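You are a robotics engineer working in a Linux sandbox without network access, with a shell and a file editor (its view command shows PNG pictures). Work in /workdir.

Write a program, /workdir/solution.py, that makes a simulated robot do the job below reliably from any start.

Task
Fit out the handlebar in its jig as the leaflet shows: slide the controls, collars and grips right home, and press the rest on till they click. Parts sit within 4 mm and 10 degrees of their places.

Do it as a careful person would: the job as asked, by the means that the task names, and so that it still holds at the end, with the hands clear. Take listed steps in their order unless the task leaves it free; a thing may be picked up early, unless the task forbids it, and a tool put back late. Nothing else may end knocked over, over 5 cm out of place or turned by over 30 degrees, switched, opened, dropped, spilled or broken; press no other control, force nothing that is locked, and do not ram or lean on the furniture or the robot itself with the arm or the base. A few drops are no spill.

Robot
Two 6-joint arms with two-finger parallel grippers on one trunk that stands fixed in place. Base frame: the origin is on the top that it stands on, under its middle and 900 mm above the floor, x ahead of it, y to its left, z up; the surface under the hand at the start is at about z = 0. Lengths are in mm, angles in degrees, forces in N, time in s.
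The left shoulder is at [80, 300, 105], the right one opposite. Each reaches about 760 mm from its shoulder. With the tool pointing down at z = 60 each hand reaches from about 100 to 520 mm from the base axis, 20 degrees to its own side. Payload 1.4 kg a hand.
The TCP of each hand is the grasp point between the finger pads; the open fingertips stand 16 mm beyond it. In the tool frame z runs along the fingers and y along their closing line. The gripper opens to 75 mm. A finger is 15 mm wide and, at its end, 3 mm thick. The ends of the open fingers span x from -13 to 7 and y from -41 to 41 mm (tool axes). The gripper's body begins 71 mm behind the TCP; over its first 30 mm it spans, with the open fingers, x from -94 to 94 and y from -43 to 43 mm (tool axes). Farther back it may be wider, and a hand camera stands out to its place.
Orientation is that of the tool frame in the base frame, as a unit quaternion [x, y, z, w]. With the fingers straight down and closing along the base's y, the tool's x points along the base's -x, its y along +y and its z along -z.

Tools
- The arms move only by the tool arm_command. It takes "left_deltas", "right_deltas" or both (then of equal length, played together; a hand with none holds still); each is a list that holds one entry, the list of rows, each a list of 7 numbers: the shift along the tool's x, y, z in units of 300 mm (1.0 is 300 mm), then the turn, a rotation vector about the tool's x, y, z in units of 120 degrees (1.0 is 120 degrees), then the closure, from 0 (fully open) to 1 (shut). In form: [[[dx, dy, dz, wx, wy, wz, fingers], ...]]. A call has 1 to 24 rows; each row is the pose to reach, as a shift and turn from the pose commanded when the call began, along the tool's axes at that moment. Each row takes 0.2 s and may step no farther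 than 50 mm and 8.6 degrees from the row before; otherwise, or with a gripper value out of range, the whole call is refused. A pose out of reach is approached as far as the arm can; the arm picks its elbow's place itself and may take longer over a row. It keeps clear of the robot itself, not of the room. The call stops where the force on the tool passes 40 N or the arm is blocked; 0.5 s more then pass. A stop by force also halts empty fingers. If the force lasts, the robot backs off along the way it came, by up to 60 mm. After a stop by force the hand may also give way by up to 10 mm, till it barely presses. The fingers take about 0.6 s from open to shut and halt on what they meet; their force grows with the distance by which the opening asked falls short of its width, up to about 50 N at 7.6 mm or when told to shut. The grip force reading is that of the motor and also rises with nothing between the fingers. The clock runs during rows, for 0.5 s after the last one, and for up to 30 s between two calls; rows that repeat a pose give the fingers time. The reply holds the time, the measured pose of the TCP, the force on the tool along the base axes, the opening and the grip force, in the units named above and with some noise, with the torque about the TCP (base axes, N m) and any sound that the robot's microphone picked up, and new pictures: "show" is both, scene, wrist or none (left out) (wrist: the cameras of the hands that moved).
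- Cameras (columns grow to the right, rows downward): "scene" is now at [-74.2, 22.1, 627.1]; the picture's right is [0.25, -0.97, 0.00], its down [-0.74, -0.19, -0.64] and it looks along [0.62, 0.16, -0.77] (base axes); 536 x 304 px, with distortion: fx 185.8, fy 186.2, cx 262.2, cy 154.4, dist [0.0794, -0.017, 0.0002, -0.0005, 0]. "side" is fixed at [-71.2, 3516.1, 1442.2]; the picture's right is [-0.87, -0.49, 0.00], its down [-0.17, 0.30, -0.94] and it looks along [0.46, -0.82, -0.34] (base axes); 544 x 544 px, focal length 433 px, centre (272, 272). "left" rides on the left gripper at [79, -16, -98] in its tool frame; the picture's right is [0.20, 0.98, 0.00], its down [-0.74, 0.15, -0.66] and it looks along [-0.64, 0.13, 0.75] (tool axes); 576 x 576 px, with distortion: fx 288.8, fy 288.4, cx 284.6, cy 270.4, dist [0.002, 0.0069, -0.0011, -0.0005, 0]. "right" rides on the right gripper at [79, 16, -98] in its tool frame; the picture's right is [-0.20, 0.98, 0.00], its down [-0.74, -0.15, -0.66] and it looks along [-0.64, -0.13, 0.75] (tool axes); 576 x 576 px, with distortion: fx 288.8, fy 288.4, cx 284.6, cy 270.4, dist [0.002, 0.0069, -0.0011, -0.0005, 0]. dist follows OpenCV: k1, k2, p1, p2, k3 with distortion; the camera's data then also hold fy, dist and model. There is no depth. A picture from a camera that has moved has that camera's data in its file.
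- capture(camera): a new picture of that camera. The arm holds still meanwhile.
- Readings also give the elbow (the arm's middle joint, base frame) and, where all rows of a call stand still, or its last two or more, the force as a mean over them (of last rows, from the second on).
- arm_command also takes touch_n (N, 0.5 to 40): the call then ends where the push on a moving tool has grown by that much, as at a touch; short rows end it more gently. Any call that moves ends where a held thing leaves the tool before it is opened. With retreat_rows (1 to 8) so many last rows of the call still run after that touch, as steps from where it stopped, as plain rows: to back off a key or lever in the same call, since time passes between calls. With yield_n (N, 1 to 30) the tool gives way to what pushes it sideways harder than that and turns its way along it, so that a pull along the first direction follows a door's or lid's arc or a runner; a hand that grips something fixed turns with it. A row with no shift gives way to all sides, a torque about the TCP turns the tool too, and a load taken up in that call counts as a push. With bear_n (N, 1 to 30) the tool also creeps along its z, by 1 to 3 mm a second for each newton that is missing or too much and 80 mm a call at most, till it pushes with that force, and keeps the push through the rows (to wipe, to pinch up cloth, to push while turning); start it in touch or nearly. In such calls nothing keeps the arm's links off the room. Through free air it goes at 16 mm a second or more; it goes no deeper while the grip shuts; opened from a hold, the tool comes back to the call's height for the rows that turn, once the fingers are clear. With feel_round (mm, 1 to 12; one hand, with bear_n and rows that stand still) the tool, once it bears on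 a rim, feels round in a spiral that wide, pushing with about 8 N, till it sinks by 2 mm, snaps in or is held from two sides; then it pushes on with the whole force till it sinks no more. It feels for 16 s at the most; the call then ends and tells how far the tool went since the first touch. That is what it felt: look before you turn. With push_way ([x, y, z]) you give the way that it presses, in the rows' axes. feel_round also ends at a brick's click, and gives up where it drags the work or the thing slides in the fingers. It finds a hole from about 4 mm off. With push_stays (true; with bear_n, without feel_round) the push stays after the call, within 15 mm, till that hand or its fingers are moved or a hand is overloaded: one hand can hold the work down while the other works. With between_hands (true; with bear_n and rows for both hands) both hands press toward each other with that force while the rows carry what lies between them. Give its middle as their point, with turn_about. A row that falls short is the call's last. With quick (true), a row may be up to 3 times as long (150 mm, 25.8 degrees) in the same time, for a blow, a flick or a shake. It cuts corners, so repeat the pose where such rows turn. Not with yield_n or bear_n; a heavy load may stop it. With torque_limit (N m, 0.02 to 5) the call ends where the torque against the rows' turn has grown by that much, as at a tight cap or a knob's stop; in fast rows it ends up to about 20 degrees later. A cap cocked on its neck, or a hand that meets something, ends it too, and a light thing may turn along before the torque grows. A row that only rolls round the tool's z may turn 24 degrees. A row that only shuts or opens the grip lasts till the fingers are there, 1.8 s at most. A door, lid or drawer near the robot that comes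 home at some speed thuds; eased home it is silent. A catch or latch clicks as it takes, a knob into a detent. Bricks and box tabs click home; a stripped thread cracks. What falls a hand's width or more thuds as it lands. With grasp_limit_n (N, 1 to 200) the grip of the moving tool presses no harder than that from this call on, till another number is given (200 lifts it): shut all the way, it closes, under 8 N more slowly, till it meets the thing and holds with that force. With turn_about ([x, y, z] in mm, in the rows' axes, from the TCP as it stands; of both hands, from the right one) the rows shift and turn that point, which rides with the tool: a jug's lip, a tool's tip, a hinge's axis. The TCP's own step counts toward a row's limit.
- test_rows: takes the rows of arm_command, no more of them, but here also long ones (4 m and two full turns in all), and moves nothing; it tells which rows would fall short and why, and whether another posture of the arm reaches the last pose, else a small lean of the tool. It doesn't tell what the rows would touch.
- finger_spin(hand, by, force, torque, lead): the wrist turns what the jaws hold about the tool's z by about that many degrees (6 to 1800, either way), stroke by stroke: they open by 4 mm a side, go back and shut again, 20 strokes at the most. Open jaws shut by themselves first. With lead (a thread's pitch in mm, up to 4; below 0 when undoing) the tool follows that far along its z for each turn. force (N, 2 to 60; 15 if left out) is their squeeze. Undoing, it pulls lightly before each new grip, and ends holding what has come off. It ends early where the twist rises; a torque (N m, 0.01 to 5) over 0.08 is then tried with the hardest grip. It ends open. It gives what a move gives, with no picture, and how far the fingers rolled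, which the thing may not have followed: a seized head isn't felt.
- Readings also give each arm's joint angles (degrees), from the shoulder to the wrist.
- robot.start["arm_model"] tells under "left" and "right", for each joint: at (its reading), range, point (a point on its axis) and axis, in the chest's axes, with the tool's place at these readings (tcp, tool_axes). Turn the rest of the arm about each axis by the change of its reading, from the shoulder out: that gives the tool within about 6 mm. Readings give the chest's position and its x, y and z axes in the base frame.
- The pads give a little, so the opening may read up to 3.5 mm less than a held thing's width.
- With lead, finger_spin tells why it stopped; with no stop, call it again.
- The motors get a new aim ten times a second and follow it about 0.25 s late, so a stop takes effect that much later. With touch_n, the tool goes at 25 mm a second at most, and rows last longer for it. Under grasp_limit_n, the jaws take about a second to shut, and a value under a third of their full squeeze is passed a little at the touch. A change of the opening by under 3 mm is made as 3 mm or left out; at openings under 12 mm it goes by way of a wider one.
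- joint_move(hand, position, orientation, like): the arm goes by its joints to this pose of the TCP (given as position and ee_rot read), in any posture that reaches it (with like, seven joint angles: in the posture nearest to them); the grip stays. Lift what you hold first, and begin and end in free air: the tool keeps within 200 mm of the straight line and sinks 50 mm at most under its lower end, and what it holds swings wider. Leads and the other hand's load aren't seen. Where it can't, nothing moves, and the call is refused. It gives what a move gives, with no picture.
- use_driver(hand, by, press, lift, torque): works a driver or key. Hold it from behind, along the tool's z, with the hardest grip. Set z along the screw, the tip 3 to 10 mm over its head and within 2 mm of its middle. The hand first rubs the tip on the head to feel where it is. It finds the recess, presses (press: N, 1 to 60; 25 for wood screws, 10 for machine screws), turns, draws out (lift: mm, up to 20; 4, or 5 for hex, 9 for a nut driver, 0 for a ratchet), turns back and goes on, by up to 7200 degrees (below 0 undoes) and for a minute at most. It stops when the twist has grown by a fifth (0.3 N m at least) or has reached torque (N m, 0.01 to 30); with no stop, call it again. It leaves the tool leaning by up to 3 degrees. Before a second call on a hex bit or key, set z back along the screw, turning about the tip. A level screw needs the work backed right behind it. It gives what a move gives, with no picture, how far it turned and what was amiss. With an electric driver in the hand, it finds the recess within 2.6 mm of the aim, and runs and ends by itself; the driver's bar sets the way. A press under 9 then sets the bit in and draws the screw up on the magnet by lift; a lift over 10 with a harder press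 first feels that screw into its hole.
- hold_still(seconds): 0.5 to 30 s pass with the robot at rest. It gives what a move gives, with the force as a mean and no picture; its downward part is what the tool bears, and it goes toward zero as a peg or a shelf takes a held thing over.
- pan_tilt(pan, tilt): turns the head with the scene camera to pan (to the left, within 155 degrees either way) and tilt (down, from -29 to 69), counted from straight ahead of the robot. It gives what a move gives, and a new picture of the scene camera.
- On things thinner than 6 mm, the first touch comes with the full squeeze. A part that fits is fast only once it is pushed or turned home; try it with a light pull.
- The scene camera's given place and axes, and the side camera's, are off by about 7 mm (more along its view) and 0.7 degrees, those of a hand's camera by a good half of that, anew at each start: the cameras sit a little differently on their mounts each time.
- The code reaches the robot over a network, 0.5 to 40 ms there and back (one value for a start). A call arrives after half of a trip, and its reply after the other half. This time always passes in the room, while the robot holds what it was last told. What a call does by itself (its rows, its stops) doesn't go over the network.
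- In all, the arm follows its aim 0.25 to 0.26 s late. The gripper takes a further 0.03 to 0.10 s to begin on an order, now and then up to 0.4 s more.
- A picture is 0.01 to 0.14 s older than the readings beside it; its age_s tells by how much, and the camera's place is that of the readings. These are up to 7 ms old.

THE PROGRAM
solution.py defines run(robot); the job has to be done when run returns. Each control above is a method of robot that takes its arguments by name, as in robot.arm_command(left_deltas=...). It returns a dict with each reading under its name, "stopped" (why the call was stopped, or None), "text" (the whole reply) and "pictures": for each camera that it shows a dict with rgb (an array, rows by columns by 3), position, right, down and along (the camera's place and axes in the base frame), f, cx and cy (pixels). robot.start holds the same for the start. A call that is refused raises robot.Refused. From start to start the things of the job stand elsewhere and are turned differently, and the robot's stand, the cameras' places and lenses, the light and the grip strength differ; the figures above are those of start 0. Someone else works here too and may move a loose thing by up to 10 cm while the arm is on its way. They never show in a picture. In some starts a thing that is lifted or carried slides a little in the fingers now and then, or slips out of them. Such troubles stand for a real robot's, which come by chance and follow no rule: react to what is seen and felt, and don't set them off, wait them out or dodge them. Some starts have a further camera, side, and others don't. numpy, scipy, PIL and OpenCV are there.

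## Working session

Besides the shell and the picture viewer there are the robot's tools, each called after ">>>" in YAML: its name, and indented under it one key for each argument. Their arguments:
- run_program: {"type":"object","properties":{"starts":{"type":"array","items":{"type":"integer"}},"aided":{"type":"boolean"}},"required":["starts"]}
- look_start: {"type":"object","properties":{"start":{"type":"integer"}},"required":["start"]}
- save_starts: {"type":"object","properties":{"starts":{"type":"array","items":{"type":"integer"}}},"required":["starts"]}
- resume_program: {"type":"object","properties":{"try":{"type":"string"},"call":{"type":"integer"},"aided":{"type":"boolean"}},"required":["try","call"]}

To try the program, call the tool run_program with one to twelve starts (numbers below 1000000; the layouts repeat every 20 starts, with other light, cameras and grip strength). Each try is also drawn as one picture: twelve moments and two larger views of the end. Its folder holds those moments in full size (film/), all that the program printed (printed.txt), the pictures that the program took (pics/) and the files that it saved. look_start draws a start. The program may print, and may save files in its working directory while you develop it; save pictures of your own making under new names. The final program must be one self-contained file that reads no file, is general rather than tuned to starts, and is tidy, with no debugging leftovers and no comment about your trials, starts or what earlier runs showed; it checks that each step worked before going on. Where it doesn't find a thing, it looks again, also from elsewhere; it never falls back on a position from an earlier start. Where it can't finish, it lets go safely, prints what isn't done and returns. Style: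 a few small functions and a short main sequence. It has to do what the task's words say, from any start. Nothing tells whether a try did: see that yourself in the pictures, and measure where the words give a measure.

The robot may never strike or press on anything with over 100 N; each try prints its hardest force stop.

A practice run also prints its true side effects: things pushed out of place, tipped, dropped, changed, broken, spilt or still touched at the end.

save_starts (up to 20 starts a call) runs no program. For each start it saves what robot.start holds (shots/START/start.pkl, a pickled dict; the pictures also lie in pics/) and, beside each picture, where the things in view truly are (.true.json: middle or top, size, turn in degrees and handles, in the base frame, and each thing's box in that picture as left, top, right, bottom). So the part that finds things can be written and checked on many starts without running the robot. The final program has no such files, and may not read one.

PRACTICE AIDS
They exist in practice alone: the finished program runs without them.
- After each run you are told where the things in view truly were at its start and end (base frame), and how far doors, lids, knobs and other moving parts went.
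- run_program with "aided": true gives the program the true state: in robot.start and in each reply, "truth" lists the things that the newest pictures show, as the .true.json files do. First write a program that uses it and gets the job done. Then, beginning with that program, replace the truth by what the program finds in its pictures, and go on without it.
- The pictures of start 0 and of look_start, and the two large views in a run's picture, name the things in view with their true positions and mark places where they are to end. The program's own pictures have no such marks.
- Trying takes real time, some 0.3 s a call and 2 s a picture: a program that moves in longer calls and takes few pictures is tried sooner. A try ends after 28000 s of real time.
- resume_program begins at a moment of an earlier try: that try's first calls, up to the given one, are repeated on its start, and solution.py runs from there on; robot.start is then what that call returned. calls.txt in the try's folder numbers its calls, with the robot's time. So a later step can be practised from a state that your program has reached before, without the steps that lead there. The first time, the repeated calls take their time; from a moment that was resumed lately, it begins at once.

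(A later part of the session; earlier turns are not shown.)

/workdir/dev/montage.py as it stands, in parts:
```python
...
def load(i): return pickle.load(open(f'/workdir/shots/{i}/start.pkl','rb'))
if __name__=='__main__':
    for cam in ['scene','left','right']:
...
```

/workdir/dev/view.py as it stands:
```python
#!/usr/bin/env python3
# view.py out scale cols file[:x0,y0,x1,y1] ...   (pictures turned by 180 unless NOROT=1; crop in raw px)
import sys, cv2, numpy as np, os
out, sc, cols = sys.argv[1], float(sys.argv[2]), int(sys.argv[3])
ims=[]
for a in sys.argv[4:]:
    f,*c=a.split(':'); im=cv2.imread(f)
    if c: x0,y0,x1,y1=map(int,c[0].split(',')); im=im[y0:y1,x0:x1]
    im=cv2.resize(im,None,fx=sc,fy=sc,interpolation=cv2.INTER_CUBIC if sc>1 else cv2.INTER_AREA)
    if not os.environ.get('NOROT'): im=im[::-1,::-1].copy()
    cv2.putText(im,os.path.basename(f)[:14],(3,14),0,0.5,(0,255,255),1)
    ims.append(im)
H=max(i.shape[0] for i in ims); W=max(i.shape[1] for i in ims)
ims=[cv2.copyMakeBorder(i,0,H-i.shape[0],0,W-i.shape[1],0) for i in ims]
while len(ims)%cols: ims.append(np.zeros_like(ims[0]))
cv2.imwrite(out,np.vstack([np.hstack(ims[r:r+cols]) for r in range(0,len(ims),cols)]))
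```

```bash
cd /workdir; cat > dev/lib0.py <<'E'
import numpy as np, cv2, pickle, json
from scipy.spatial.transform import Rotation as Rot
np.set_printoptions(precision=2, suppress=True, linewidth=200)
DOWN = np.diag([-1.0, 1.0, -1.0])
def rot(ax, deg): return Rot.from_euler(ax, deg, degrees=True).as_matrix()
def expm(w): return cv2.Rodrigues(np.asarray(w, float))[0]
def logm(R): return Rot.from_matrix(R).as_rotvec()
def ori(yaw=0, pitch=0, roll=0):
    return rot('z', yaw) @ rot('x', roll) @ rot('y', -pitch) @ DOWN
J6 = [0, 1, 3, 4, 5, 6]
class Kin:
    def __init__(s, start, side):
        m = start['arm_model'][side]
        s.at = np.radians(m['at'])[J6]; s.rng = np.radians(m['range'])[J6]
        s.pt = np.array(m['point'])[J6] + start['chest position']; s.ax = np.array(m['axis'])[J6]
        s.ax /= np.linalg.norm(s.ax, axis=1)[:, None]
        s.p0 = np.array(m['tcp']) + start['chest position']; s.R0 = Rot.from_matrix(np.array(m['tool_axes']).T).as_matrix()
    def fk(s, q):
        R, t, A, P = np.eye(3), np.zeros(3), [], []
        for i in range(6):
            A.append(R @ s.ax[i]); P.append(R @ s.pt[i] + t)
            Ri = expm(s.ax[i]*(q[i]-s.at[i])); t = t + R @ (s.pt[i] - Ri @ s.pt[i]); R = R @ Ri
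        p = R @ s.p0 + t; A = np.array(A)
        return p, R @ s.R0, np.vstack([np.cross(A, p - np.array(P)).T, A.T])
    def ik(s, p, R, q=None):
        q = s.at.copy() if q is None else q.copy()
        for _ in range(60):
            p1, R1, J = s.fk(q); e = np.r_[p - p1, logm(R @ R1.T)]
            dq = np.linalg.solve(J, e); q += dq * min(1, 0.3/max(1e-9, np.abs(dq).max()))
            if np.abs(dq).max() < 1e-5: break
        return q
    def margin(s, q): return np.degrees(min((q - s.rng[:, 0]).min(), (s.rng[:, 1] - q).min()))
class Arm:
    def __init__(s, robot, side):
        s.robot, s.side = robot, side; s.k = Kin(robot.start, side); s.log = []
        s.note(robot.start); s.cp, s.cR = s.p.copy(), s.R.copy(); s.g = 0.0
        pic = robot.start['pictures'].get(side)
        s.camR = s.R.T @ np.array([pic['right'], pic['down'], pic['along']]).T; s.camp = s.R.T @ (pic['position'] - s.p)
    def note(s, r):
        s.r = r
        s.p = np.array(r[s.side+'_position'], float); s.R = Rot.from_quat(r[s.side+'_ee_rot']).as_matrix()
        s.f = np.array(r[s.side+'_force']); s.op = r[s.side+'_opening']; s.q = np.radians(r[s.side+'_joint angles'])[J6]
        s.m = np.array(r[s.side+'_moment'])
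    def go(s, p=None, R=None, g=None, step=30, astep=7, hold=0, **kw):
        p = s.cp if p is None else np.array(p, float); R = s.cR if R is None else R
        g = s.g if g is None else g
        while True:
            d = s.cR.T @ (p - s.cp); w = np.degrees(logm(s.cR.T @ R))
            n = int(max(1, np.ceil(np.linalg.norm(d)/step), np.ceil(np.linalg.norm(w)/astep)))
            m = min(n, 24-hold)
            rows = [[*(d*k/n/300), *(w*k/n/120), g] for k in range(1, m+1)]
            rows += [rows[-1]]*hold
            r = s.robot.arm_command(**{s.side+'_deltas': [[[float(v) for v in q] for q in rows]]}, **kw)
            s.note(r); s.g = g
            s.cp = s.cp + s.cR @ d*m/n; s.cR = s.cR @ expm(np.radians(w)*m/n)
            s.log.append(dict(cp=s.cp, cR=s.cR, qc=s.k.ik(s.cp, s.cR, s.q), q=s.q, p=s.p, R=s.R, f=s.f, m=s.m, t=r['time'], text=r['text'], stopped=r['stopped']))
            if r['stopped']: print('STOP', r['stopped']); s.cp, s.cR = s.p.copy(), s.R.copy(); return r
            if m == n: return r
    def show(s, tag=''):
        print(tag, s.side, 'p', s.p, 'err', np.round(s.p-s.cp, 1), 'dq', np.degrees(s.q - s.k.ik(s.cp, s.cR, s.q)), 'f', s.f, 'op', s.op)
    def snap(s, name):
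        r = s.robot.capture(camera=s.side)
        pic = r['pictures'][s.side]
        pickle.dump(dict(pic=pic, p=s.p, R=s.R, q=s.q, op=s.op, side=s.side, f=s.f, m=s.m, truth=r.get('truth')), open(name+'.pkl', 'wb'))
        return r
    def aim(s, target, R, dist, row=130):
        ray = s.camR @ np.array([0, (row-270)/288.5, 1]); ray /= np.linalg.norm(ray)
        return np.array(target) - R @ (s.camp + ray*dist)
    def lean(s, p, R, deg):
        v = np.array(p) - s.k.pt[0]; ax = np.cross(v, [0, 0, 1]); ax /= np.linalg.norm(ax)
        return expm(ax*np.radians(deg)) @ R
E
cat > dev/ex2.py <<'E'
def views(A):
    sg = 1 if A.side == 'left' else -1
    T = {'left': [([300, 340, 30], 190), ([380, 330, 30], 190), ([378, 230, 30], 190), ([378, 140, 30], 190), ([240, 330, 30], 180), ([270, 230, 70], 170), ([280, 130, 70], 180), ([240, 60, 95], 180), ([320, 60, 90], 180)],
         'right': [([380, -250, 30], 180), ([310, -240, 25], 180), ([350, -160, 25], 180), ([240, -230, 30], 180), ([270, -130, 70], 170), ([280, -20, 70], 180), ([240, 50, 95], 180), ([320, 50, 90], 180), ([380, 100, 30], 220)]}[A.side]
    out = []
    for yaw, pitch in [(0, 0), (0, 30), (-80*sg, 0), (-70*sg, 35), (70*sg, 0), (60*sg, 35)]:
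        for t, dist in (T if len(out) % 2 else T[::-1]):
            done = False
            for extra in (0, 20, 40):
                for lean in (0, 8, 16, 24):
                    R = A.lean(t, ori(yaw, pitch), lean); p = A.aim(t, R, dist + extra)
                    zmin = 125 if abs(p[1]-52) < 130 else 105 if p[1] > -190 else 85
                    q = A.k.ik(p, R)
                    if A.k.margin(q) > 4 and p[2] > zmin and p[0] < 385 and not done:
                        out.append((p, R)); done = True
    return out
def run(robot):
    for side in ['left', 'right']:
        A = Arm(robot, side); home = A.cp.copy(), A.cR.copy()
        for i, (p, R) in enumerate(views(A)):
            if np.linalg.norm(p - A.cp) > 130 and min(p[2], A.cp[2]) < 135:
                for pp, RR in [(A.cp, A.cR), (p, R)]:
                    pp = np.array([pp[0], pp[1], max(pp[2], 140)])
                    for lean in (0, 5, 10, 15, 20, 30):
                        R2 = A.lean(pp, RR, lean)
                        if A.k.margin(A.k.ik(pp, R2)) > 4: break
                    A.go(pp, R2)
            A.go(p, R); A.show(i); A.snap(f'{side[0]}{i:02d}')
        A.go([home[0][0], home[0][1], 160], A.lean(home[0], home[1], 20))
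        pickle.dump(A.log, open(f'log_{side}.pkl', 'wb'))
E
cat dev/lib0.py dev/ex2.py > solution.py; python3 - <<'E'
exec(open('/workdir/solution.py').read())
class Rb: start=pickle.load(open('/workdir/shots/0/start.pkl','rb'))
for side in ['left','right']:
    A=Arm(Rb,side); v=views(A); print(len(v)); print(np.array([p for p,R in v]).round().astype(int).tolist())
E
```

```text
51
[[344, 74, 168], [266, 75, 172], [312, 137, 146], [305, 237, 137], [272, 337, 106], [376, 158, 137], [384, 241, 120], [372, 333, 121], [330, 346, 116], [283, 346, 119], [363, 336, 119], [361, 236, 119], [347, 145, 133], [230, 337, 112], [267, 237, 145], [270, 137, 152], [230, 67, 177], [310, 67, 172], [316, 44, 171], [246, 38, 175], [292, 99, 146], [283, 197, 137], [252, 299, 106], [374, 123, 137], [377, 204, 117], [379, 301, 116], [311, 312, 116], [297, 365, 117], [377, 355, 117], [375, 255, 117], [369, 179, 130], [240, 348, 111], [273, 241, 144], [280, 148, 151], [240, 78, 176], [320, 78, 171], [317, 100, 163], [239, 101, 167], [285, 163, 146], [275, 265, 137], [245, 363, 106], [382, 165, 135], [382, 260, 116], [384, 360, 116], [304, 370, 116], [282, 322, 117], [362, 312, 117], [360, 212, 117], [341, 114, 128], [226, 318, 111], [249, 229, 143]]
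48
[[372, 59, 138], [339, 26, 167], [262, 25, 170], [305, -35, 147], [304, -137, 136], [271, -237, 106], [376, -165, 120], [341, -247, 101], [378, -262, 111], [369, -257, 111], [299, -247, 106], [339, -167, 106], [229, -237, 111], [266, -137, 144], [269, -27, 151], [229, 43, 176], [309, 43, 171], [341, 96, 140], [358, 82, 143], [312, 53, 172], [242, 60, 177], [285, 1, 149], [283, -98, 136], [252, -200, 106], [360, -135, 120], [322, -210, 101], [381, -222, 107], [380, -269, 110], [310, -259, 105], [350, -179, 105], [240, -249, 110], [273, -142, 144], [280, -39, 150], [240, 31, 175], [320, 31, 170], [368, 53, 136], [364, 54, 136], [318, 10, 162], [285, -52, 146], [275, -164, 136], [245, -262, 106], [355, -192, 101], [315, -272, 101], [385, -282, 106], [226, -218, 110], [336, -148, 105], [296, -228, 105], [366, -238, 110]]
```

>>> run_program:
  starts: [0]

```text
start 0: the program ran to its end; ended at 172 s after 226 calls; force stops 0; side effects: none; picture: runs/004_start0/film.png
truly, at the start (base frame, mm): brass bell middle [374.0, 212.0, 42.0], turned -90.0 degrees; hand brake lever middle [309.0, 340.0, 33.0], turned -90.0 degrees; light switch middle [381.0, 102.0, 35.0], turned -90.0 degrees; thumb throttle middle [310.0, -200.0, 33.0], turned -90.0 degrees; grip collar middle [240.0, 308.0, 28.0], turned 162.0 degrees; ribbed grip middle [382.0, 358.0, 28.0], turned 180.0 degrees; grip collar middle [240.0, -204.0, 28.0], turned -5.0 degrees; ribbed grip middle [382.0, -254.0, 28.0], turned -180.0 degrees; bar end cap middle [240.0, 356.0, 28.0], turned 174.0 degrees; bar end cap middle [240.0, -252.0, 28.0], turned 174.0 degrees; speed display middle [378.0, 158.0, 19.0], turned -90.0 degrees; display cover middle [308.0, -276.0, 21.0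], turned -90.0 degrees; power key middle [360.0, -174.0, 20.0], turned -90.0 degrees; front lamp middle [379.0, 267.0, 32.0], turned -90.0 degrees; turn signal middle [336.0, -142.0, 24.0], turned -90.0 degrees; turn signal middle [388.0, -142.0, 24.0], turned -90.0 degrees
truly, at the end (base frame, mm): brass bell middle [374.0, 212.0, 42.0], turned -90.0 degrees; hand brake lever middle [309.0, 340.0, 33.0], turned -90.0 degrees; light switch middle [381.0, 102.0, 35.0], turned -90.0 degrees; thumb throttle middle [310.0, -200.0, 33.0], turned -90.0 degrees; grip collar middle [240.0, 308.0, 28.0], turned 171.0 degrees; ribbed grip middle [382.0, 358.0, 28.0], turned 180.0 degrees; grip collar middle [240.0, -204.0, 28.0], turned -5.0 degrees; ribbed grip middle [382.0, -254.0, 28.0], turned -180.0 degrees; bar end cap middle [240.0, 356.0, 28.0], turned 174.0 degrees; bar end cap middle [240.0, -252.0, 28.0], turned 174.0 degrees; speed display middle [378.0, 158.0, 19.0], turned -90.0 degrees; display cover middle [308.0, -276.0, 21.0], turned -90.0 degrees; front lamp middle [379.0, 267.0, 32.0], turned -90.0 degrees; turn signal middle [336.0, -142.0, 24.0], turned -90.0 degrees; turn signal middle [388.0, -142.0, 24.0], turned -90.0 degrees; crimp press sliding table middle [540.0, -360.0, 38.0], slid to 120.0 (shut 0.0, open 120.0)
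truly, parts that move: crimp press sliding table slides from 0 (shut) to 120 (open) mm: 120 at the start, 120 to 120 on the way, 120 at the end
.3 -7.8 -2.2] dq [ 0.1   0.73 -0.87  0.42  2.99  1.53] f [ 2.5 -0.1  0.8] op 75.1
28 right p [ 314.9 -263.6  106. ] err [ 4.8 -4.7  0.9] dq [-0.26  0.52 -0.84 -0.23  1.1  -0.41] f [ 1.8 -1.6  1.2] op 75.1
29 right p [ 338.3 -179.   103. ] err [-11.8  -0.1  -2.1] dq [-0.01 -1.05  1.25  1.69 -1.26 -2.16] f [-1.9 -0.4 -1.1] op 75.1
30 right p [ 234.8 -249.8  109.1] err [-5.3 -0.9 -1. ] dq [ 0.66  0.9  -0.75  1.77  1.29  1.17] f [ 2.3 -0.4 -0.3] op 75.1
31 right p [ 265.3 -145.4  137.7] err [-7.9 -3.5 -6. ] dq [-0.53 -0.6   1.43  1.13 -1.5  -2.52] f [-1.6 -1.1 -1.3] op 75.1
32 right p [274.  -45.9 144.6] err [-6.1 -7.  -5.5] dq [-0.56 -0.69  1.45  1.01 -1.38 -2.06] f [-0.7 -2.  -1.7] op 75.1
33 right p [240.3  32.6 174.9] err [ 0.2  1.5 -0.2] dq [-0.35 -0.88  1.53 -1.88 -1.49 -1.95] f [-1.4 -1.9 -1.2] op 75.1
34 right p [321.1  29.9 172.3] err [ 1.  -1.2  2.2] dq [ 0.27 -0.99  1.01 -1.06  1.7   1.42] f [-3.  -2.7 -2. ] op 75.1
35 right p [360.5  45.2 132.9] err [-7.1 -7.9 -2.9] dq [ 0.34 -0.98  1.34  1.34  1.31  0.97] f [-3.3 -2.8 -2.8] op 75.1
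36 right p [362.2  54.3 139.7] err [-1.6 -0.2  3.8] dq [ 0.3  -1.23  1.08 -1.28  0.6  -2.59] f [-3.6 -3.9 -2.4] op 75.1
37 right p [324.4  15.5 154.2] err [ 5.9  5.5 -7.7] dq [ 0.01  0.95  0.63 -2.39  0.12 -0.88] f [1.6 0.7 0.3] op 75.1
38 right p [287.8 -43.2 144.9] err [ 3.2  8.6 -0.9] dq [ 0.53  1.09 -0.86 -0.83 -0.7   1.03] f [1.4 2.7 0.8] op 75.1
39 right p [ 275.3 -164.6  135.5] err [ 0.3 -0.2 -0.6] dq [-0.26  0.35 -0.08  0.53 -0.4   1.54] f [1.4 0.5 1.6] op 75.1
40 right p [ 243.4 -260.9  106.2] err [-1.2  0.9  0.4] dq [ 0.1   0.22 -0.21  0.98 -0.1   2.2 ] f [1.5 0.4 1.9] op 75.1
41 right p [ 350.2 -193.8  108.5] err [-4.4 -2.   7.7] dq [-0.37 -0.82 -0.77  1.99 -0.3  -0.78] f [ 0.  -0.4  2.5] op 75.1
42 right p [ 319.9 -270.4  102.2] err [5.3 1.4 1.4] dq [ 0.19  1.   -1.41  0.71  0.    2.28] f [3.5 0.8 0.9] op 75.1
43 right p [ 385.6 -279.6  107.7] err [1.  2.2 1.9] dq [ 0.4  -1.01  0.83 -1.01  0.    0.89] f [-3.5  1.  -1.5] op 75.1
44 right p [ 234.4 -220.7  106.7] err [ 8.9 -2.8 -3.4] dq [-2.26  0.32  0.51 -2.54  0.36 -1.97] f [-1.6 -0.7 -1.8] op 75.1
45 right p [ 339.3 -151.6  109.6] err [ 3.8 -3.7  4.5] dq [-1.09 -0.39 -0.64  0.07 -0.34 -1.06] f [-1.4  0.6  1.5] op 75.1
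46 right p [ 298.8 -230.   104.7] err [ 3.3 -2.1 -0.4] dq [-1.43  1.67 -1.61  0.88 -0.99 -0.65] f [1.6 1.6 0.7] op 75.1
47 right p [ 364.1 -244.6  106.6] err [-1.4 -6.7 -3.5] dq [-1.35  0.57  0.06  0.49 -0.64 -0.49] f [-2.5 -0.5 -1.3] op 75.1
```

```bash
cd /workdir; mkdir -p dev/sv; python3 - <<'E'
import pickle,glob,cv2,os
for f in glob.glob('runs/004_start0/[lr][0-9][0-9].pkl'):
    d=pickle.load(open(f,'rb')); cv2.imwrite('dev/sv/'+os.path.basename(f)[:-4]+'.png',d['pic']['rgb'][...,::-1])
E
cd dev/sv; ../view.py ../o.png 1 3 $(for i in l01 l02 l03 l04 l05 l08 l16 l17 l19 l21 l22 l26; do echo $i.png:0,0,576,300; done)
```

```text
(no output)
```

View /workdir/dev/o.png

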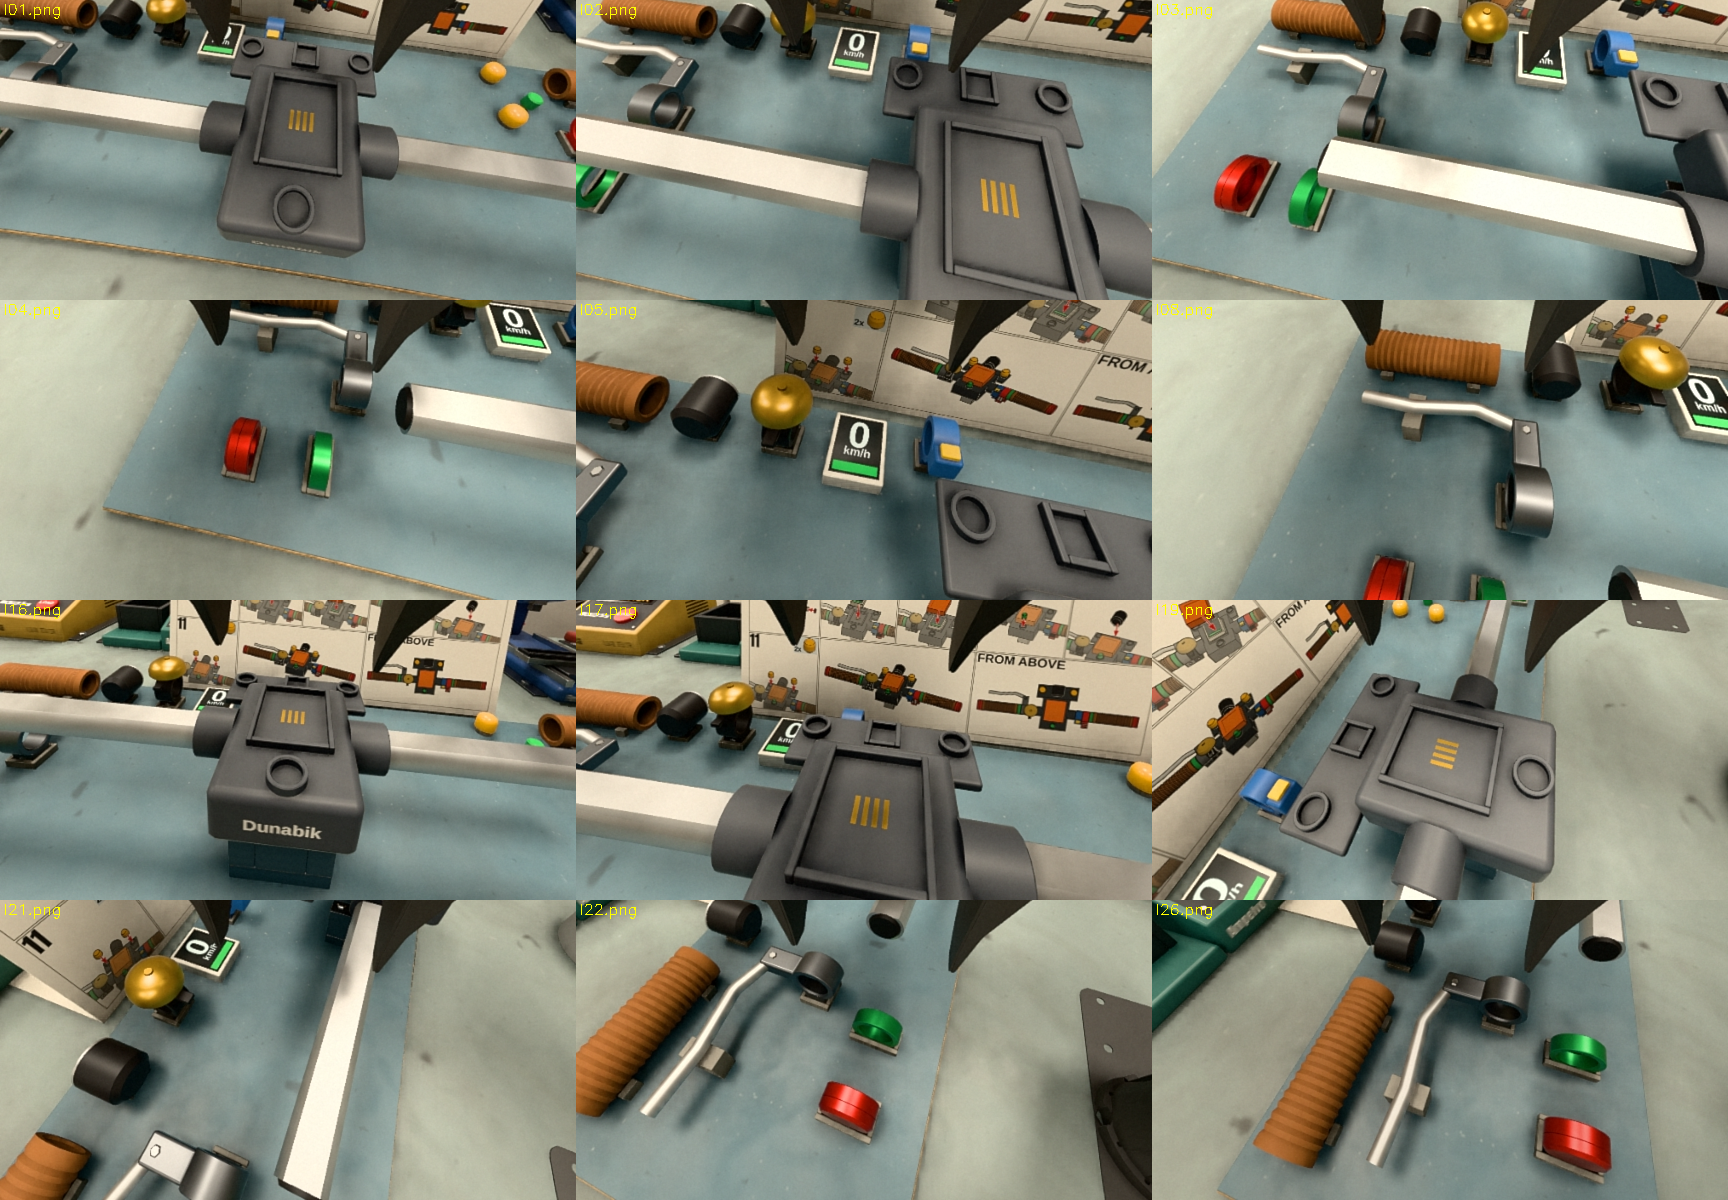

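```bash
cd /workdir; cat > dev/crop.py <<'E'
import pickle,glob,cv2,os,sys,numpy as np
# crop.py out x,y,z half_mm n [glob]: crops round a world point in the best views
def camof(d):
    if 'Rc' in d: return d['Rc'],d['pc']
    p=d['pic']; return np.array([p['right'],p['down'],p['along']]).T,np.array(p['position'])
def crops(X,half,n,pat,size=280):
    out=[]
    for f in sorted(glob.glob(pat)):
        d=pickle.load(open(f,'rb')); R,t=camof(d); c=R.T@(X-t)
        if c[2]<20: continue
        u=288.6*c[:2]/c[2]+[284.6,270.4]; r=int(288.6*half/c[2])
        if not(r*0.5<u[0]<576-r*0.5 and r*0.3<u[1]<215): continue
        out.append((c[2],f,d,u,r,(X-t)/np.linalg.norm(X-t)))
    out.sort(key=lambda o:o[0]); sel=[out[0]]
    while len(sel)<min(n,len(out)):
        sel.append(max(out,key=lambda o:min(np.linalg.norm(o[5]-s[5]) for s in sel)/o[0]**1.0))
    ims=[]
    for z,f,d,u,r,_ in sel:
        s=size/2/r; M=np.array([[-s,0,size/2+s*u[0]],[0,-s,size/2+s*u[1]]])
        im=cv2.warpAffine(d['pic']['rgb'][...,::-1].copy(),M,(size,size),flags=cv2.INTER_CUBIC)
        im=(255*(im/255.)**0.75).astype(np.uint8)
        cv2.putText(im,os.path.basename(f)[:-4],(3,14),0,0.5,(0,255,255),1); ims.append(im)
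    while len(ims)<n: ims.append(np.zeros_like(ims[0]))
    return np.hstack(ims)
if __name__=='__main__':
    rows=[]
    for a in sys.argv[2:]:
        v=list(map(float,a.split(','))); rows.append(crops(np.array(v[:3]),v[3],6,os.environ.get('PAT','/workdir/runs/004_start0/[lr][0-9][0-9].pkl')))
    cv2.imwrite(sys.argv[1],np.vstack(rows))
E
python3 dev/crop.py dev/o.png 374,212,42,45 381,102,35,38 310,-200,33,40 379,267,32,35 295,295,35,45
```

```text
(no output)
```

View /workdir/dev/o.png

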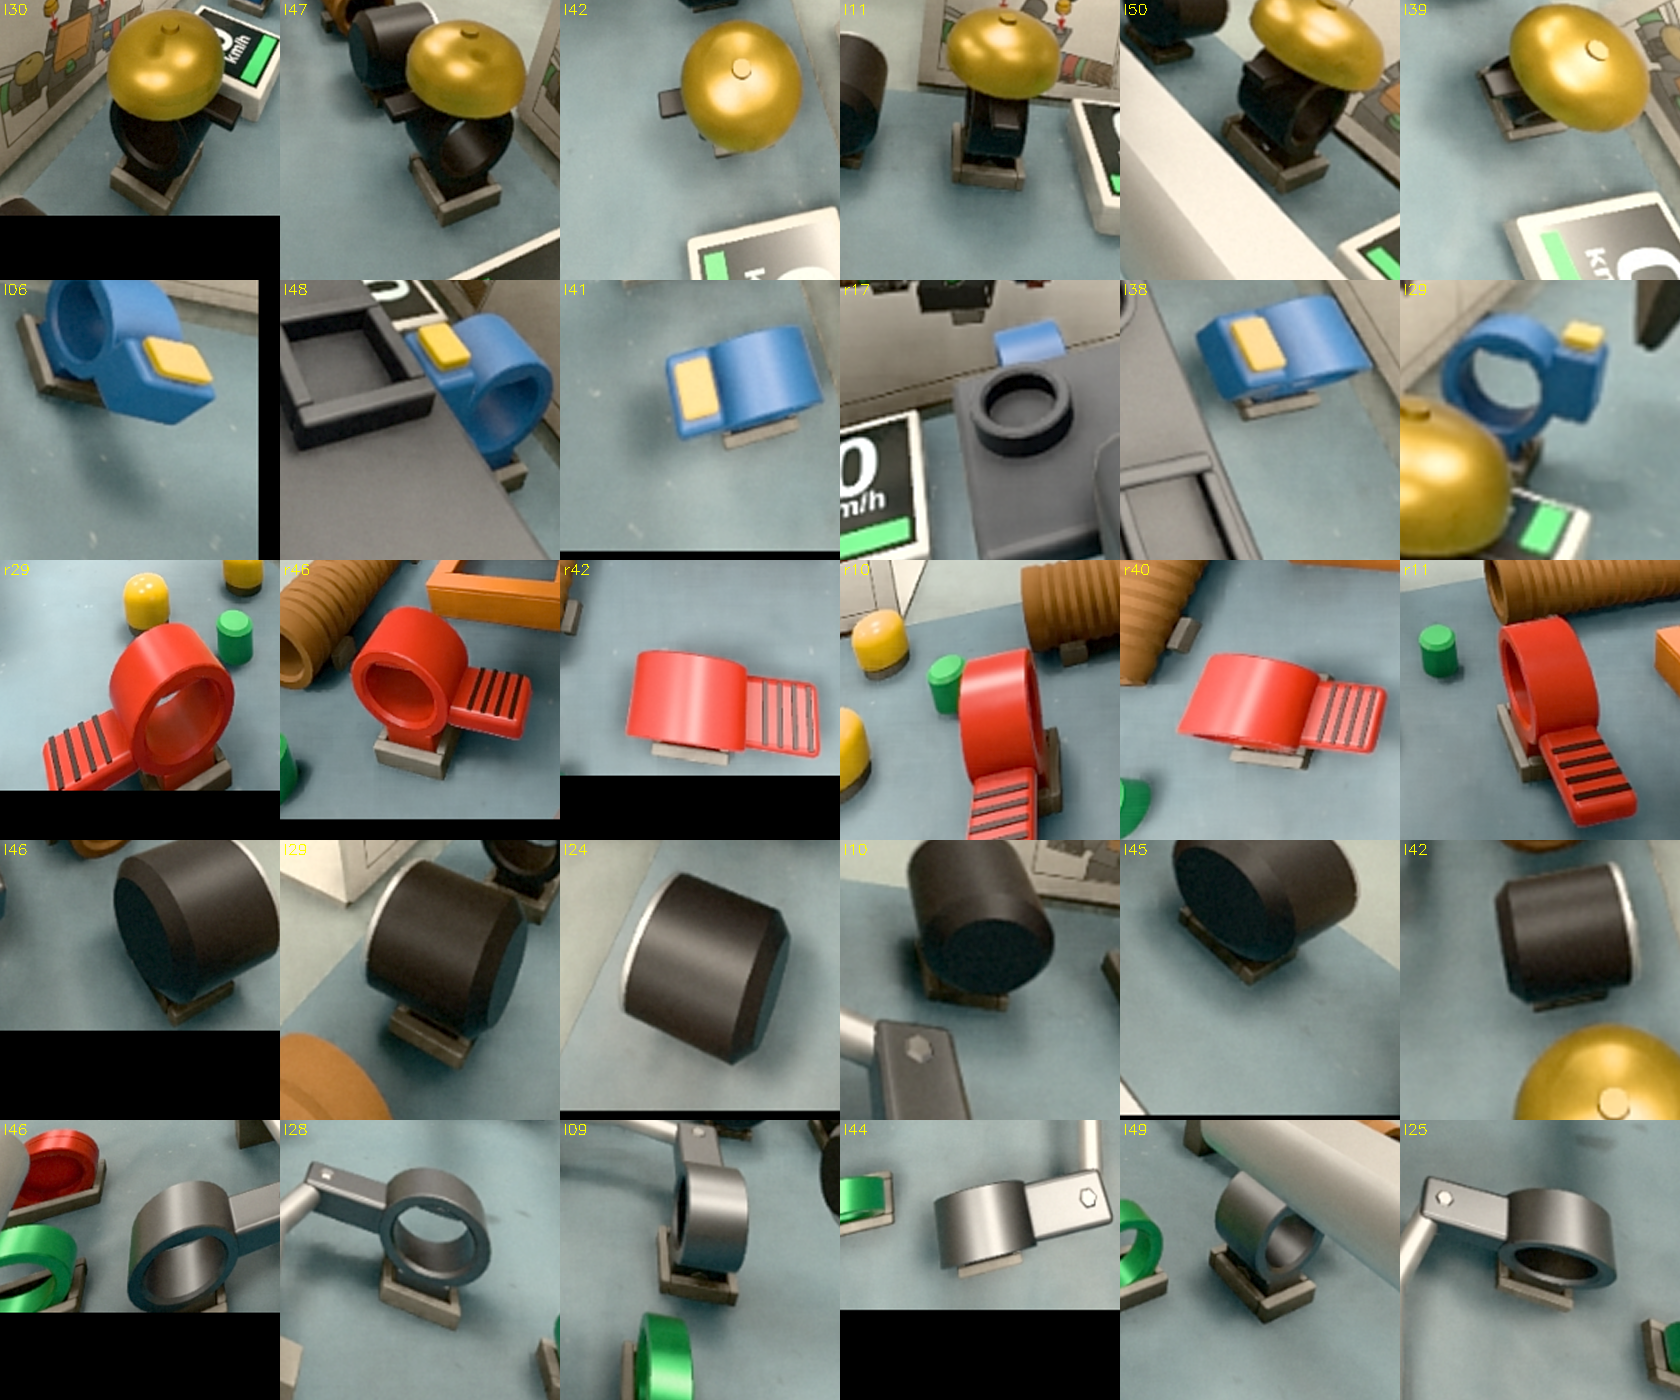

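```bash
cd /workdir; python3 dev/crop.py dev/o.png 280,250,72,30 280,-148,72,30 240,332,28,45 308,-276,21,50 360,-155,22,45 382,-215,28,35
```

```text
(no output)
```

View /workdir/dev/o.png

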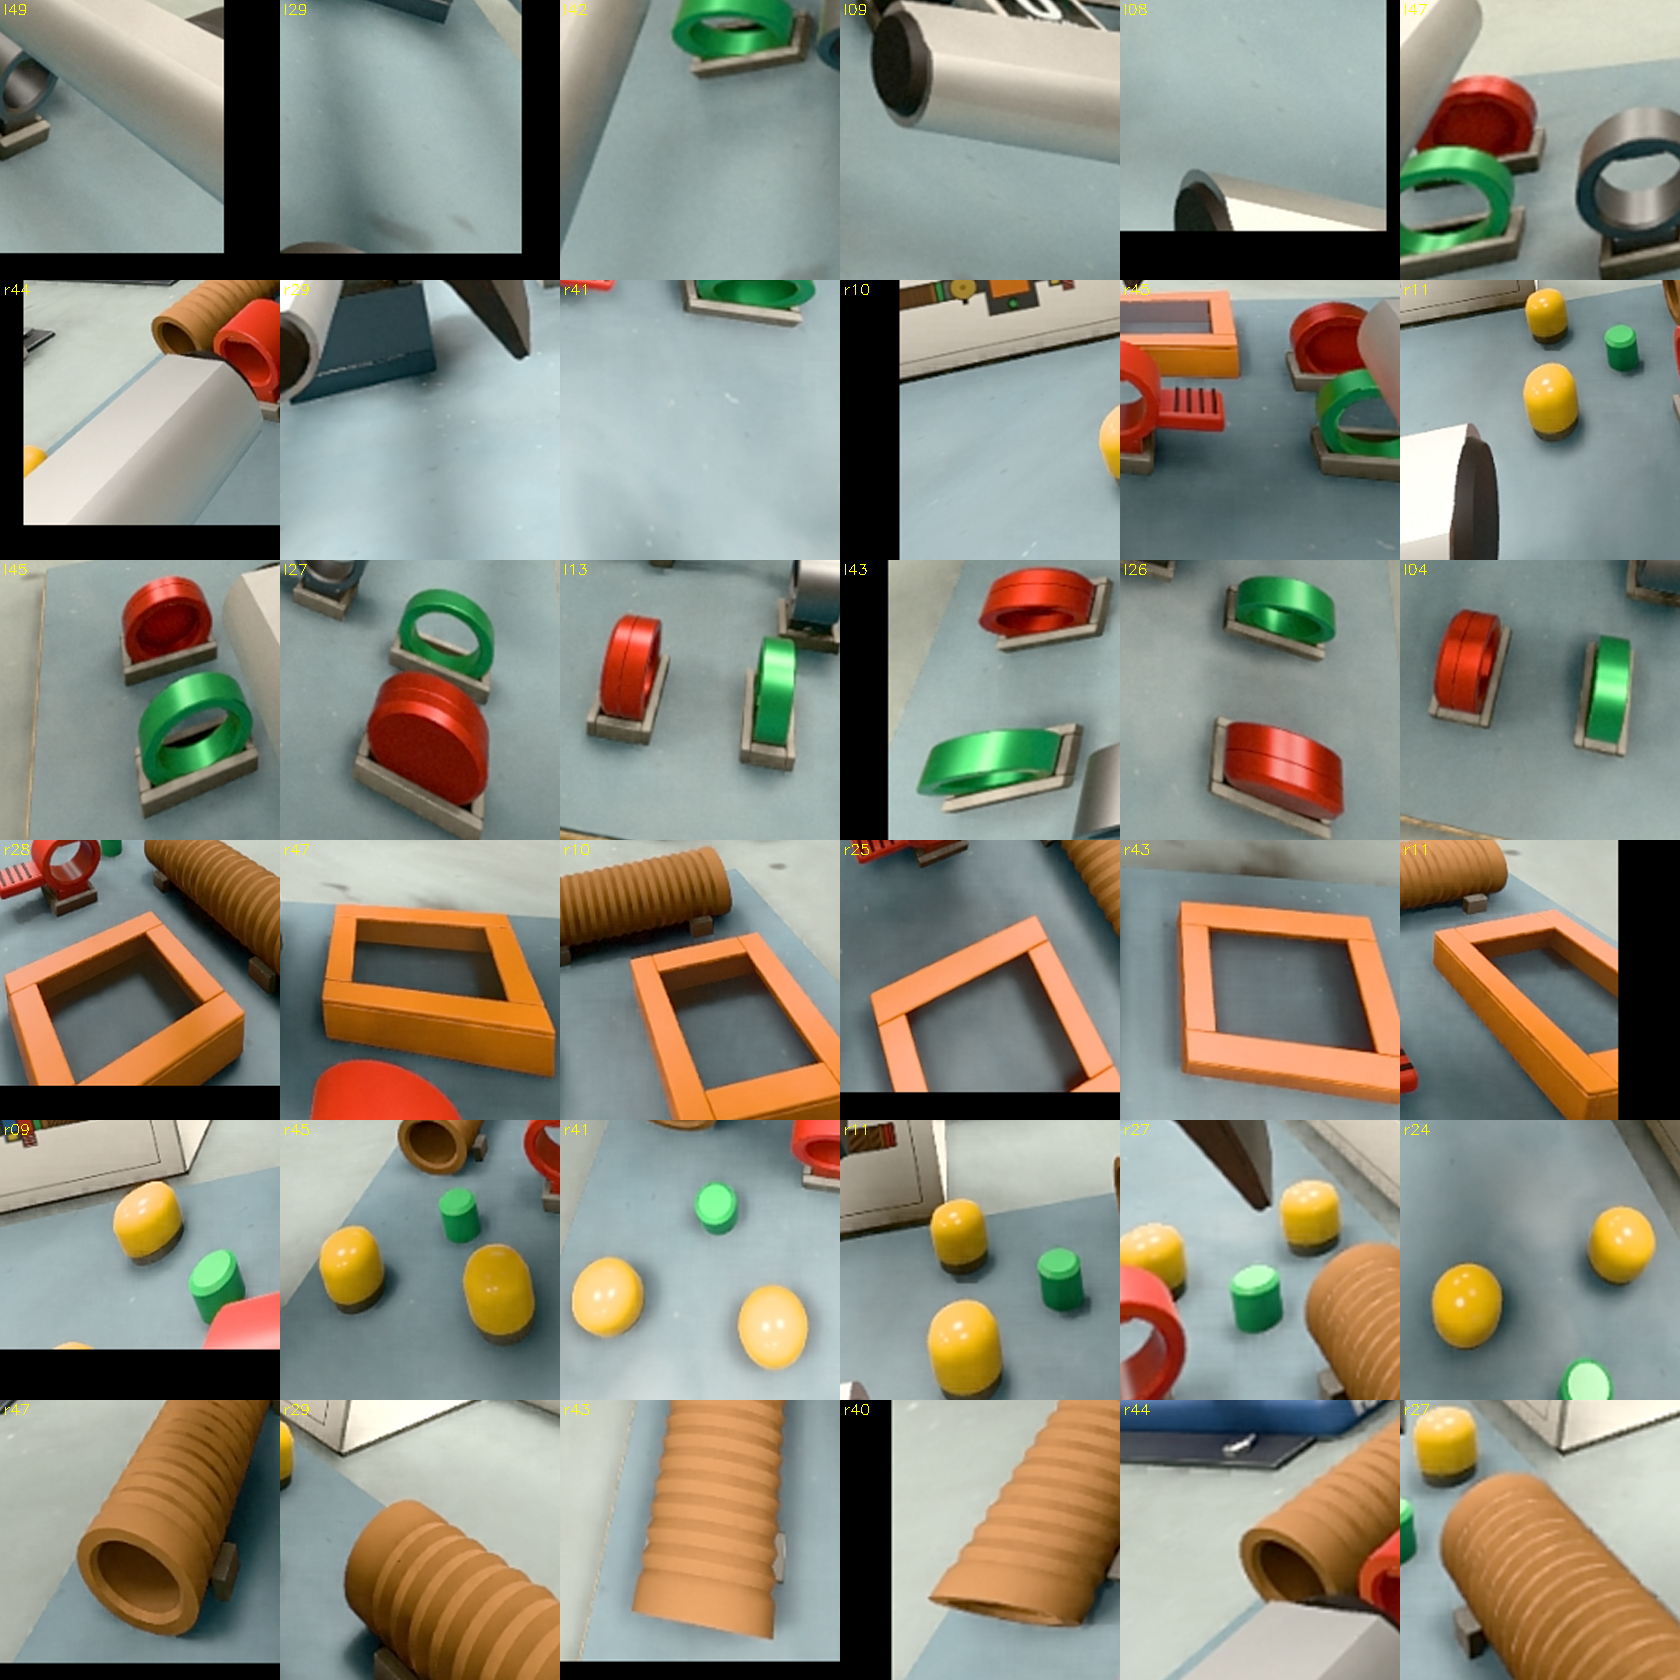

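```bash
cd /workdir
python3 - <<'E'
exec(open('/workdir/dev/lib0.py').read())
import matplotlib
E
python3 - <<'E'
exec(open('/workdir/dev/lib0.py').read())
st=pickle.load(open('/workdir/shots/0/start.pkl','rb'))
for side in ['left','right']:
    k=Kin(st,side); log=pickle.load(open(f'runs/004_start0/log_{side}.pkl','rb'))
    print(set(l['text'].split('\n')[0][:60] for l in log if not l['text'].startswith('time')))
    tau=np.array([k.fk(l['q'])[2].T@np.r_[l['f']/1000,l['m']] for l in log]); dq=np.degrees([l['qc']-l['q'] for l in log])
    mv=np.degrees(np.diff([l['q'] for l in log],axis=0,prepend=[k.at]))
    for j in range(6):
        A=np.c_[np.radians(dq[:,j]),np.ones(len(dq))]; c=np.linalg.lstsq(A,tau[:,j],rcond=None)[0]
        big=np.abs(mv[:,j])>4
        print(side,j,'K',c,'res',(A@c-tau[:,j]).std().round(3),'lag+',dq[big&(mv[:,j]>0),j].mean().round(2),dq[big&(mv[:,j]>0),j].std().round(2),'lag-',dq[big&(mv[:,j]<0),j].mean().round(2),dq[big&(mv[:,j]<0),j].std().round(2), 'tau+',tau[big&(mv[:,j]>0),j].mean().round(2),tau[big&(mv[:,j]>0),j].std().round(2),'tau-',tau[big&(mv[:,j]<0),j].mean().round(2))
    print(np.c_[dq,tau][::6])
E
```

```text
set()
left 0 K [-8.46 -0.01] res 0.21 lag+ 0.47 0.34 lag- -0.28 0.21 tau+ -0.1 0.26 tau- 0.03
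left 1 K [18.03  0.16] res 0.277 lag+ 0.73 0.24 lag- -0.9 0.47 tau+ 0.48 0.2 tau- -0.25
left 2 K [-40.24   0.52] res 0.466 lag+ 1.63 0.52 lag- -0.66 0.52 tau+ -0.88 0.23 tau- 1.1
left 3 K [12.88  0.34] res 0.516 lag+ 0.7 0.52 lag- -1.79 0.87 tau+ 0.37 0.46 tau- -0.04
left 4 K [1.29 0.  ] res 0.111 lag+ 1.41 0.83 lag- -1.5 0.57 tau+ 0.08 0.08 tau- -0.05
left 5 K [-1.59 -0.02] res 0.088 lag+ 2.05 0.54 lag- -1.79 0.42 tau+ -0.07 0.09 tau- 0.03
[[ 0.05  0.05 -1.14  1.14  0.    0.08 -0.08  0.31  0.7   0.25  0.05 -0.03]
 [-0.51 -1.24  1.55 -1.71 -0.3  -2.11 -0.09 -0.21 -1.03 -0.62  0.07  0.01]
 [-0.23  1.17 -1.87  2.21 -0.   -0.94  0.12  0.4   1.19  0.7  -0.14  0.09]
 [-0.39 -0.59  1.07  1.03 -1.57 -1.81  0.08 -0.36 -0.78 -0.26 -0.09  0.04]
 [ 0.29  1.03 -0.65  0.53 -0.66 -2.47  0.23  0.45  1.42  1.08 -0.16  0.19]
 [ 0.66  0.63  0.01 -1.15  0.93  1.38 -0.57  0.56  1.16  0.75  0.2   0.02]
 [ 0.78  1.06 -0.33 -1.96 -0.9   1.96  0.39  0.84  1.56  0.8   0.16  0.15]
 [ 1.02 -0.38 -0.71 -2.58  1.38  3.7   0.16  0.33  0.63  0.17 -0.    0.  ]
 [-0.31  0.3   0.51 -0.6   0.6  -1.81  0.08  0.35  1.02  0.57  0.04 -0.11]
 [-0.13 -1.2   1.1  -1.69  0.1  -1.54 -0.08 -0.34 -1.1  -0.73 -0.17  0.18]
 [ 0.25  0.47 -0.1   0.31  1.26  2.08 -0.09  0.66  1.23  0.65 -0.18 -0.17]]
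set()
right 0 K [-1.56 -0.  ] res 0.214 lag+ 0.92 1.68 lag- 0.18 0.72 tau+ -0.08 0.25 tau- 0.02
right 1 K [16.23  0.07] res 0.377 lag+ 0.81 0.61 lag- -0.71 0.62 tau+ 0.46 0.22 tau- -0.32
right 2 K [-44.49  -0.02] res 0.501 lag+ 0.76 0.59 lag- -1.1 0.56 tau+ -0.81 0.34 tau- 1.07
right 3 K [3.37 0.1 ] res 0.674 lag+ 1.87 0.54 lag- -0.63 2.09 tau+ 0.33 0.59 tau- -0.01
right 4 K [ 2.69 -0.02] res 0.131 lag+ 1.97 1.78 lag- -1.1 1.09 tau+ 0.16 0.17 tau- -0.1
right 5 K [-1.12 -0.  ] res 0.108 lag+ 2.97 3.32 lag- -1.22 1.06 tau+ -0.08 0.12 tau- 0.05
[[-0.08 -1.53  1.08 -1.62 -0.09 -0.01 -0.1  -0.7  -1.12 -0.55  0.03  0.  ]
 [-0.32 -1.02  0.25  1.27  0.6  -1.62 -0.14 -0.3  -0.83 -0.58 -0.06  0.08]
 [ 0.88 -0.25  1.08  0.87  1.52  1.7  -0.26 -0.45 -0.89 -0.51  0.19 -0.03]
 [ 0.37  1.1  -1.45  1.68  1.27  1.52 -0.45  0.33  0.84  0.53  0.15 -0.14]
 [ 0.18  1.51 -3.22  2.32 -0.76  1.29 -0.12  0.89  1.55  1.08  0.03  0.05]
 [-0.33  1.22 -1.16 -1.37  0.68 -1.25 -0.19  0.45  1.16  0.81 -0.07  0.18]
 [-0.66 -0.9   0.75 -1.77 -1.29 -1.17 -0.21  0.11 -0.39 -0.49  0.14 -0.06]
 [-0.3   1.23 -1.08  1.28 -0.6   2.59  0.14  0.83  1.86  1.34  0.1  -0.28]
 [ 0.37  0.68 -0.78 -0.59  0.3   1.28  0.01  0.54  0.99  0.54  0.16 -0.16]
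 [ 2.26 -0.32 -0.51  2.54 -0.36  1.97 -0.    0.24  0.79  0.3  -0.15 -0.04]
 [ 0.54 -1.32  0.13  1.33 -0.78 -2.16  0.42  0.47  1.05  0.62 -0.16  0.07]]Traceback (most recent call last):
  File "<stdin>", line 2, in <module>
ModuleNotFoundError: No module named 'matplotlib'
```

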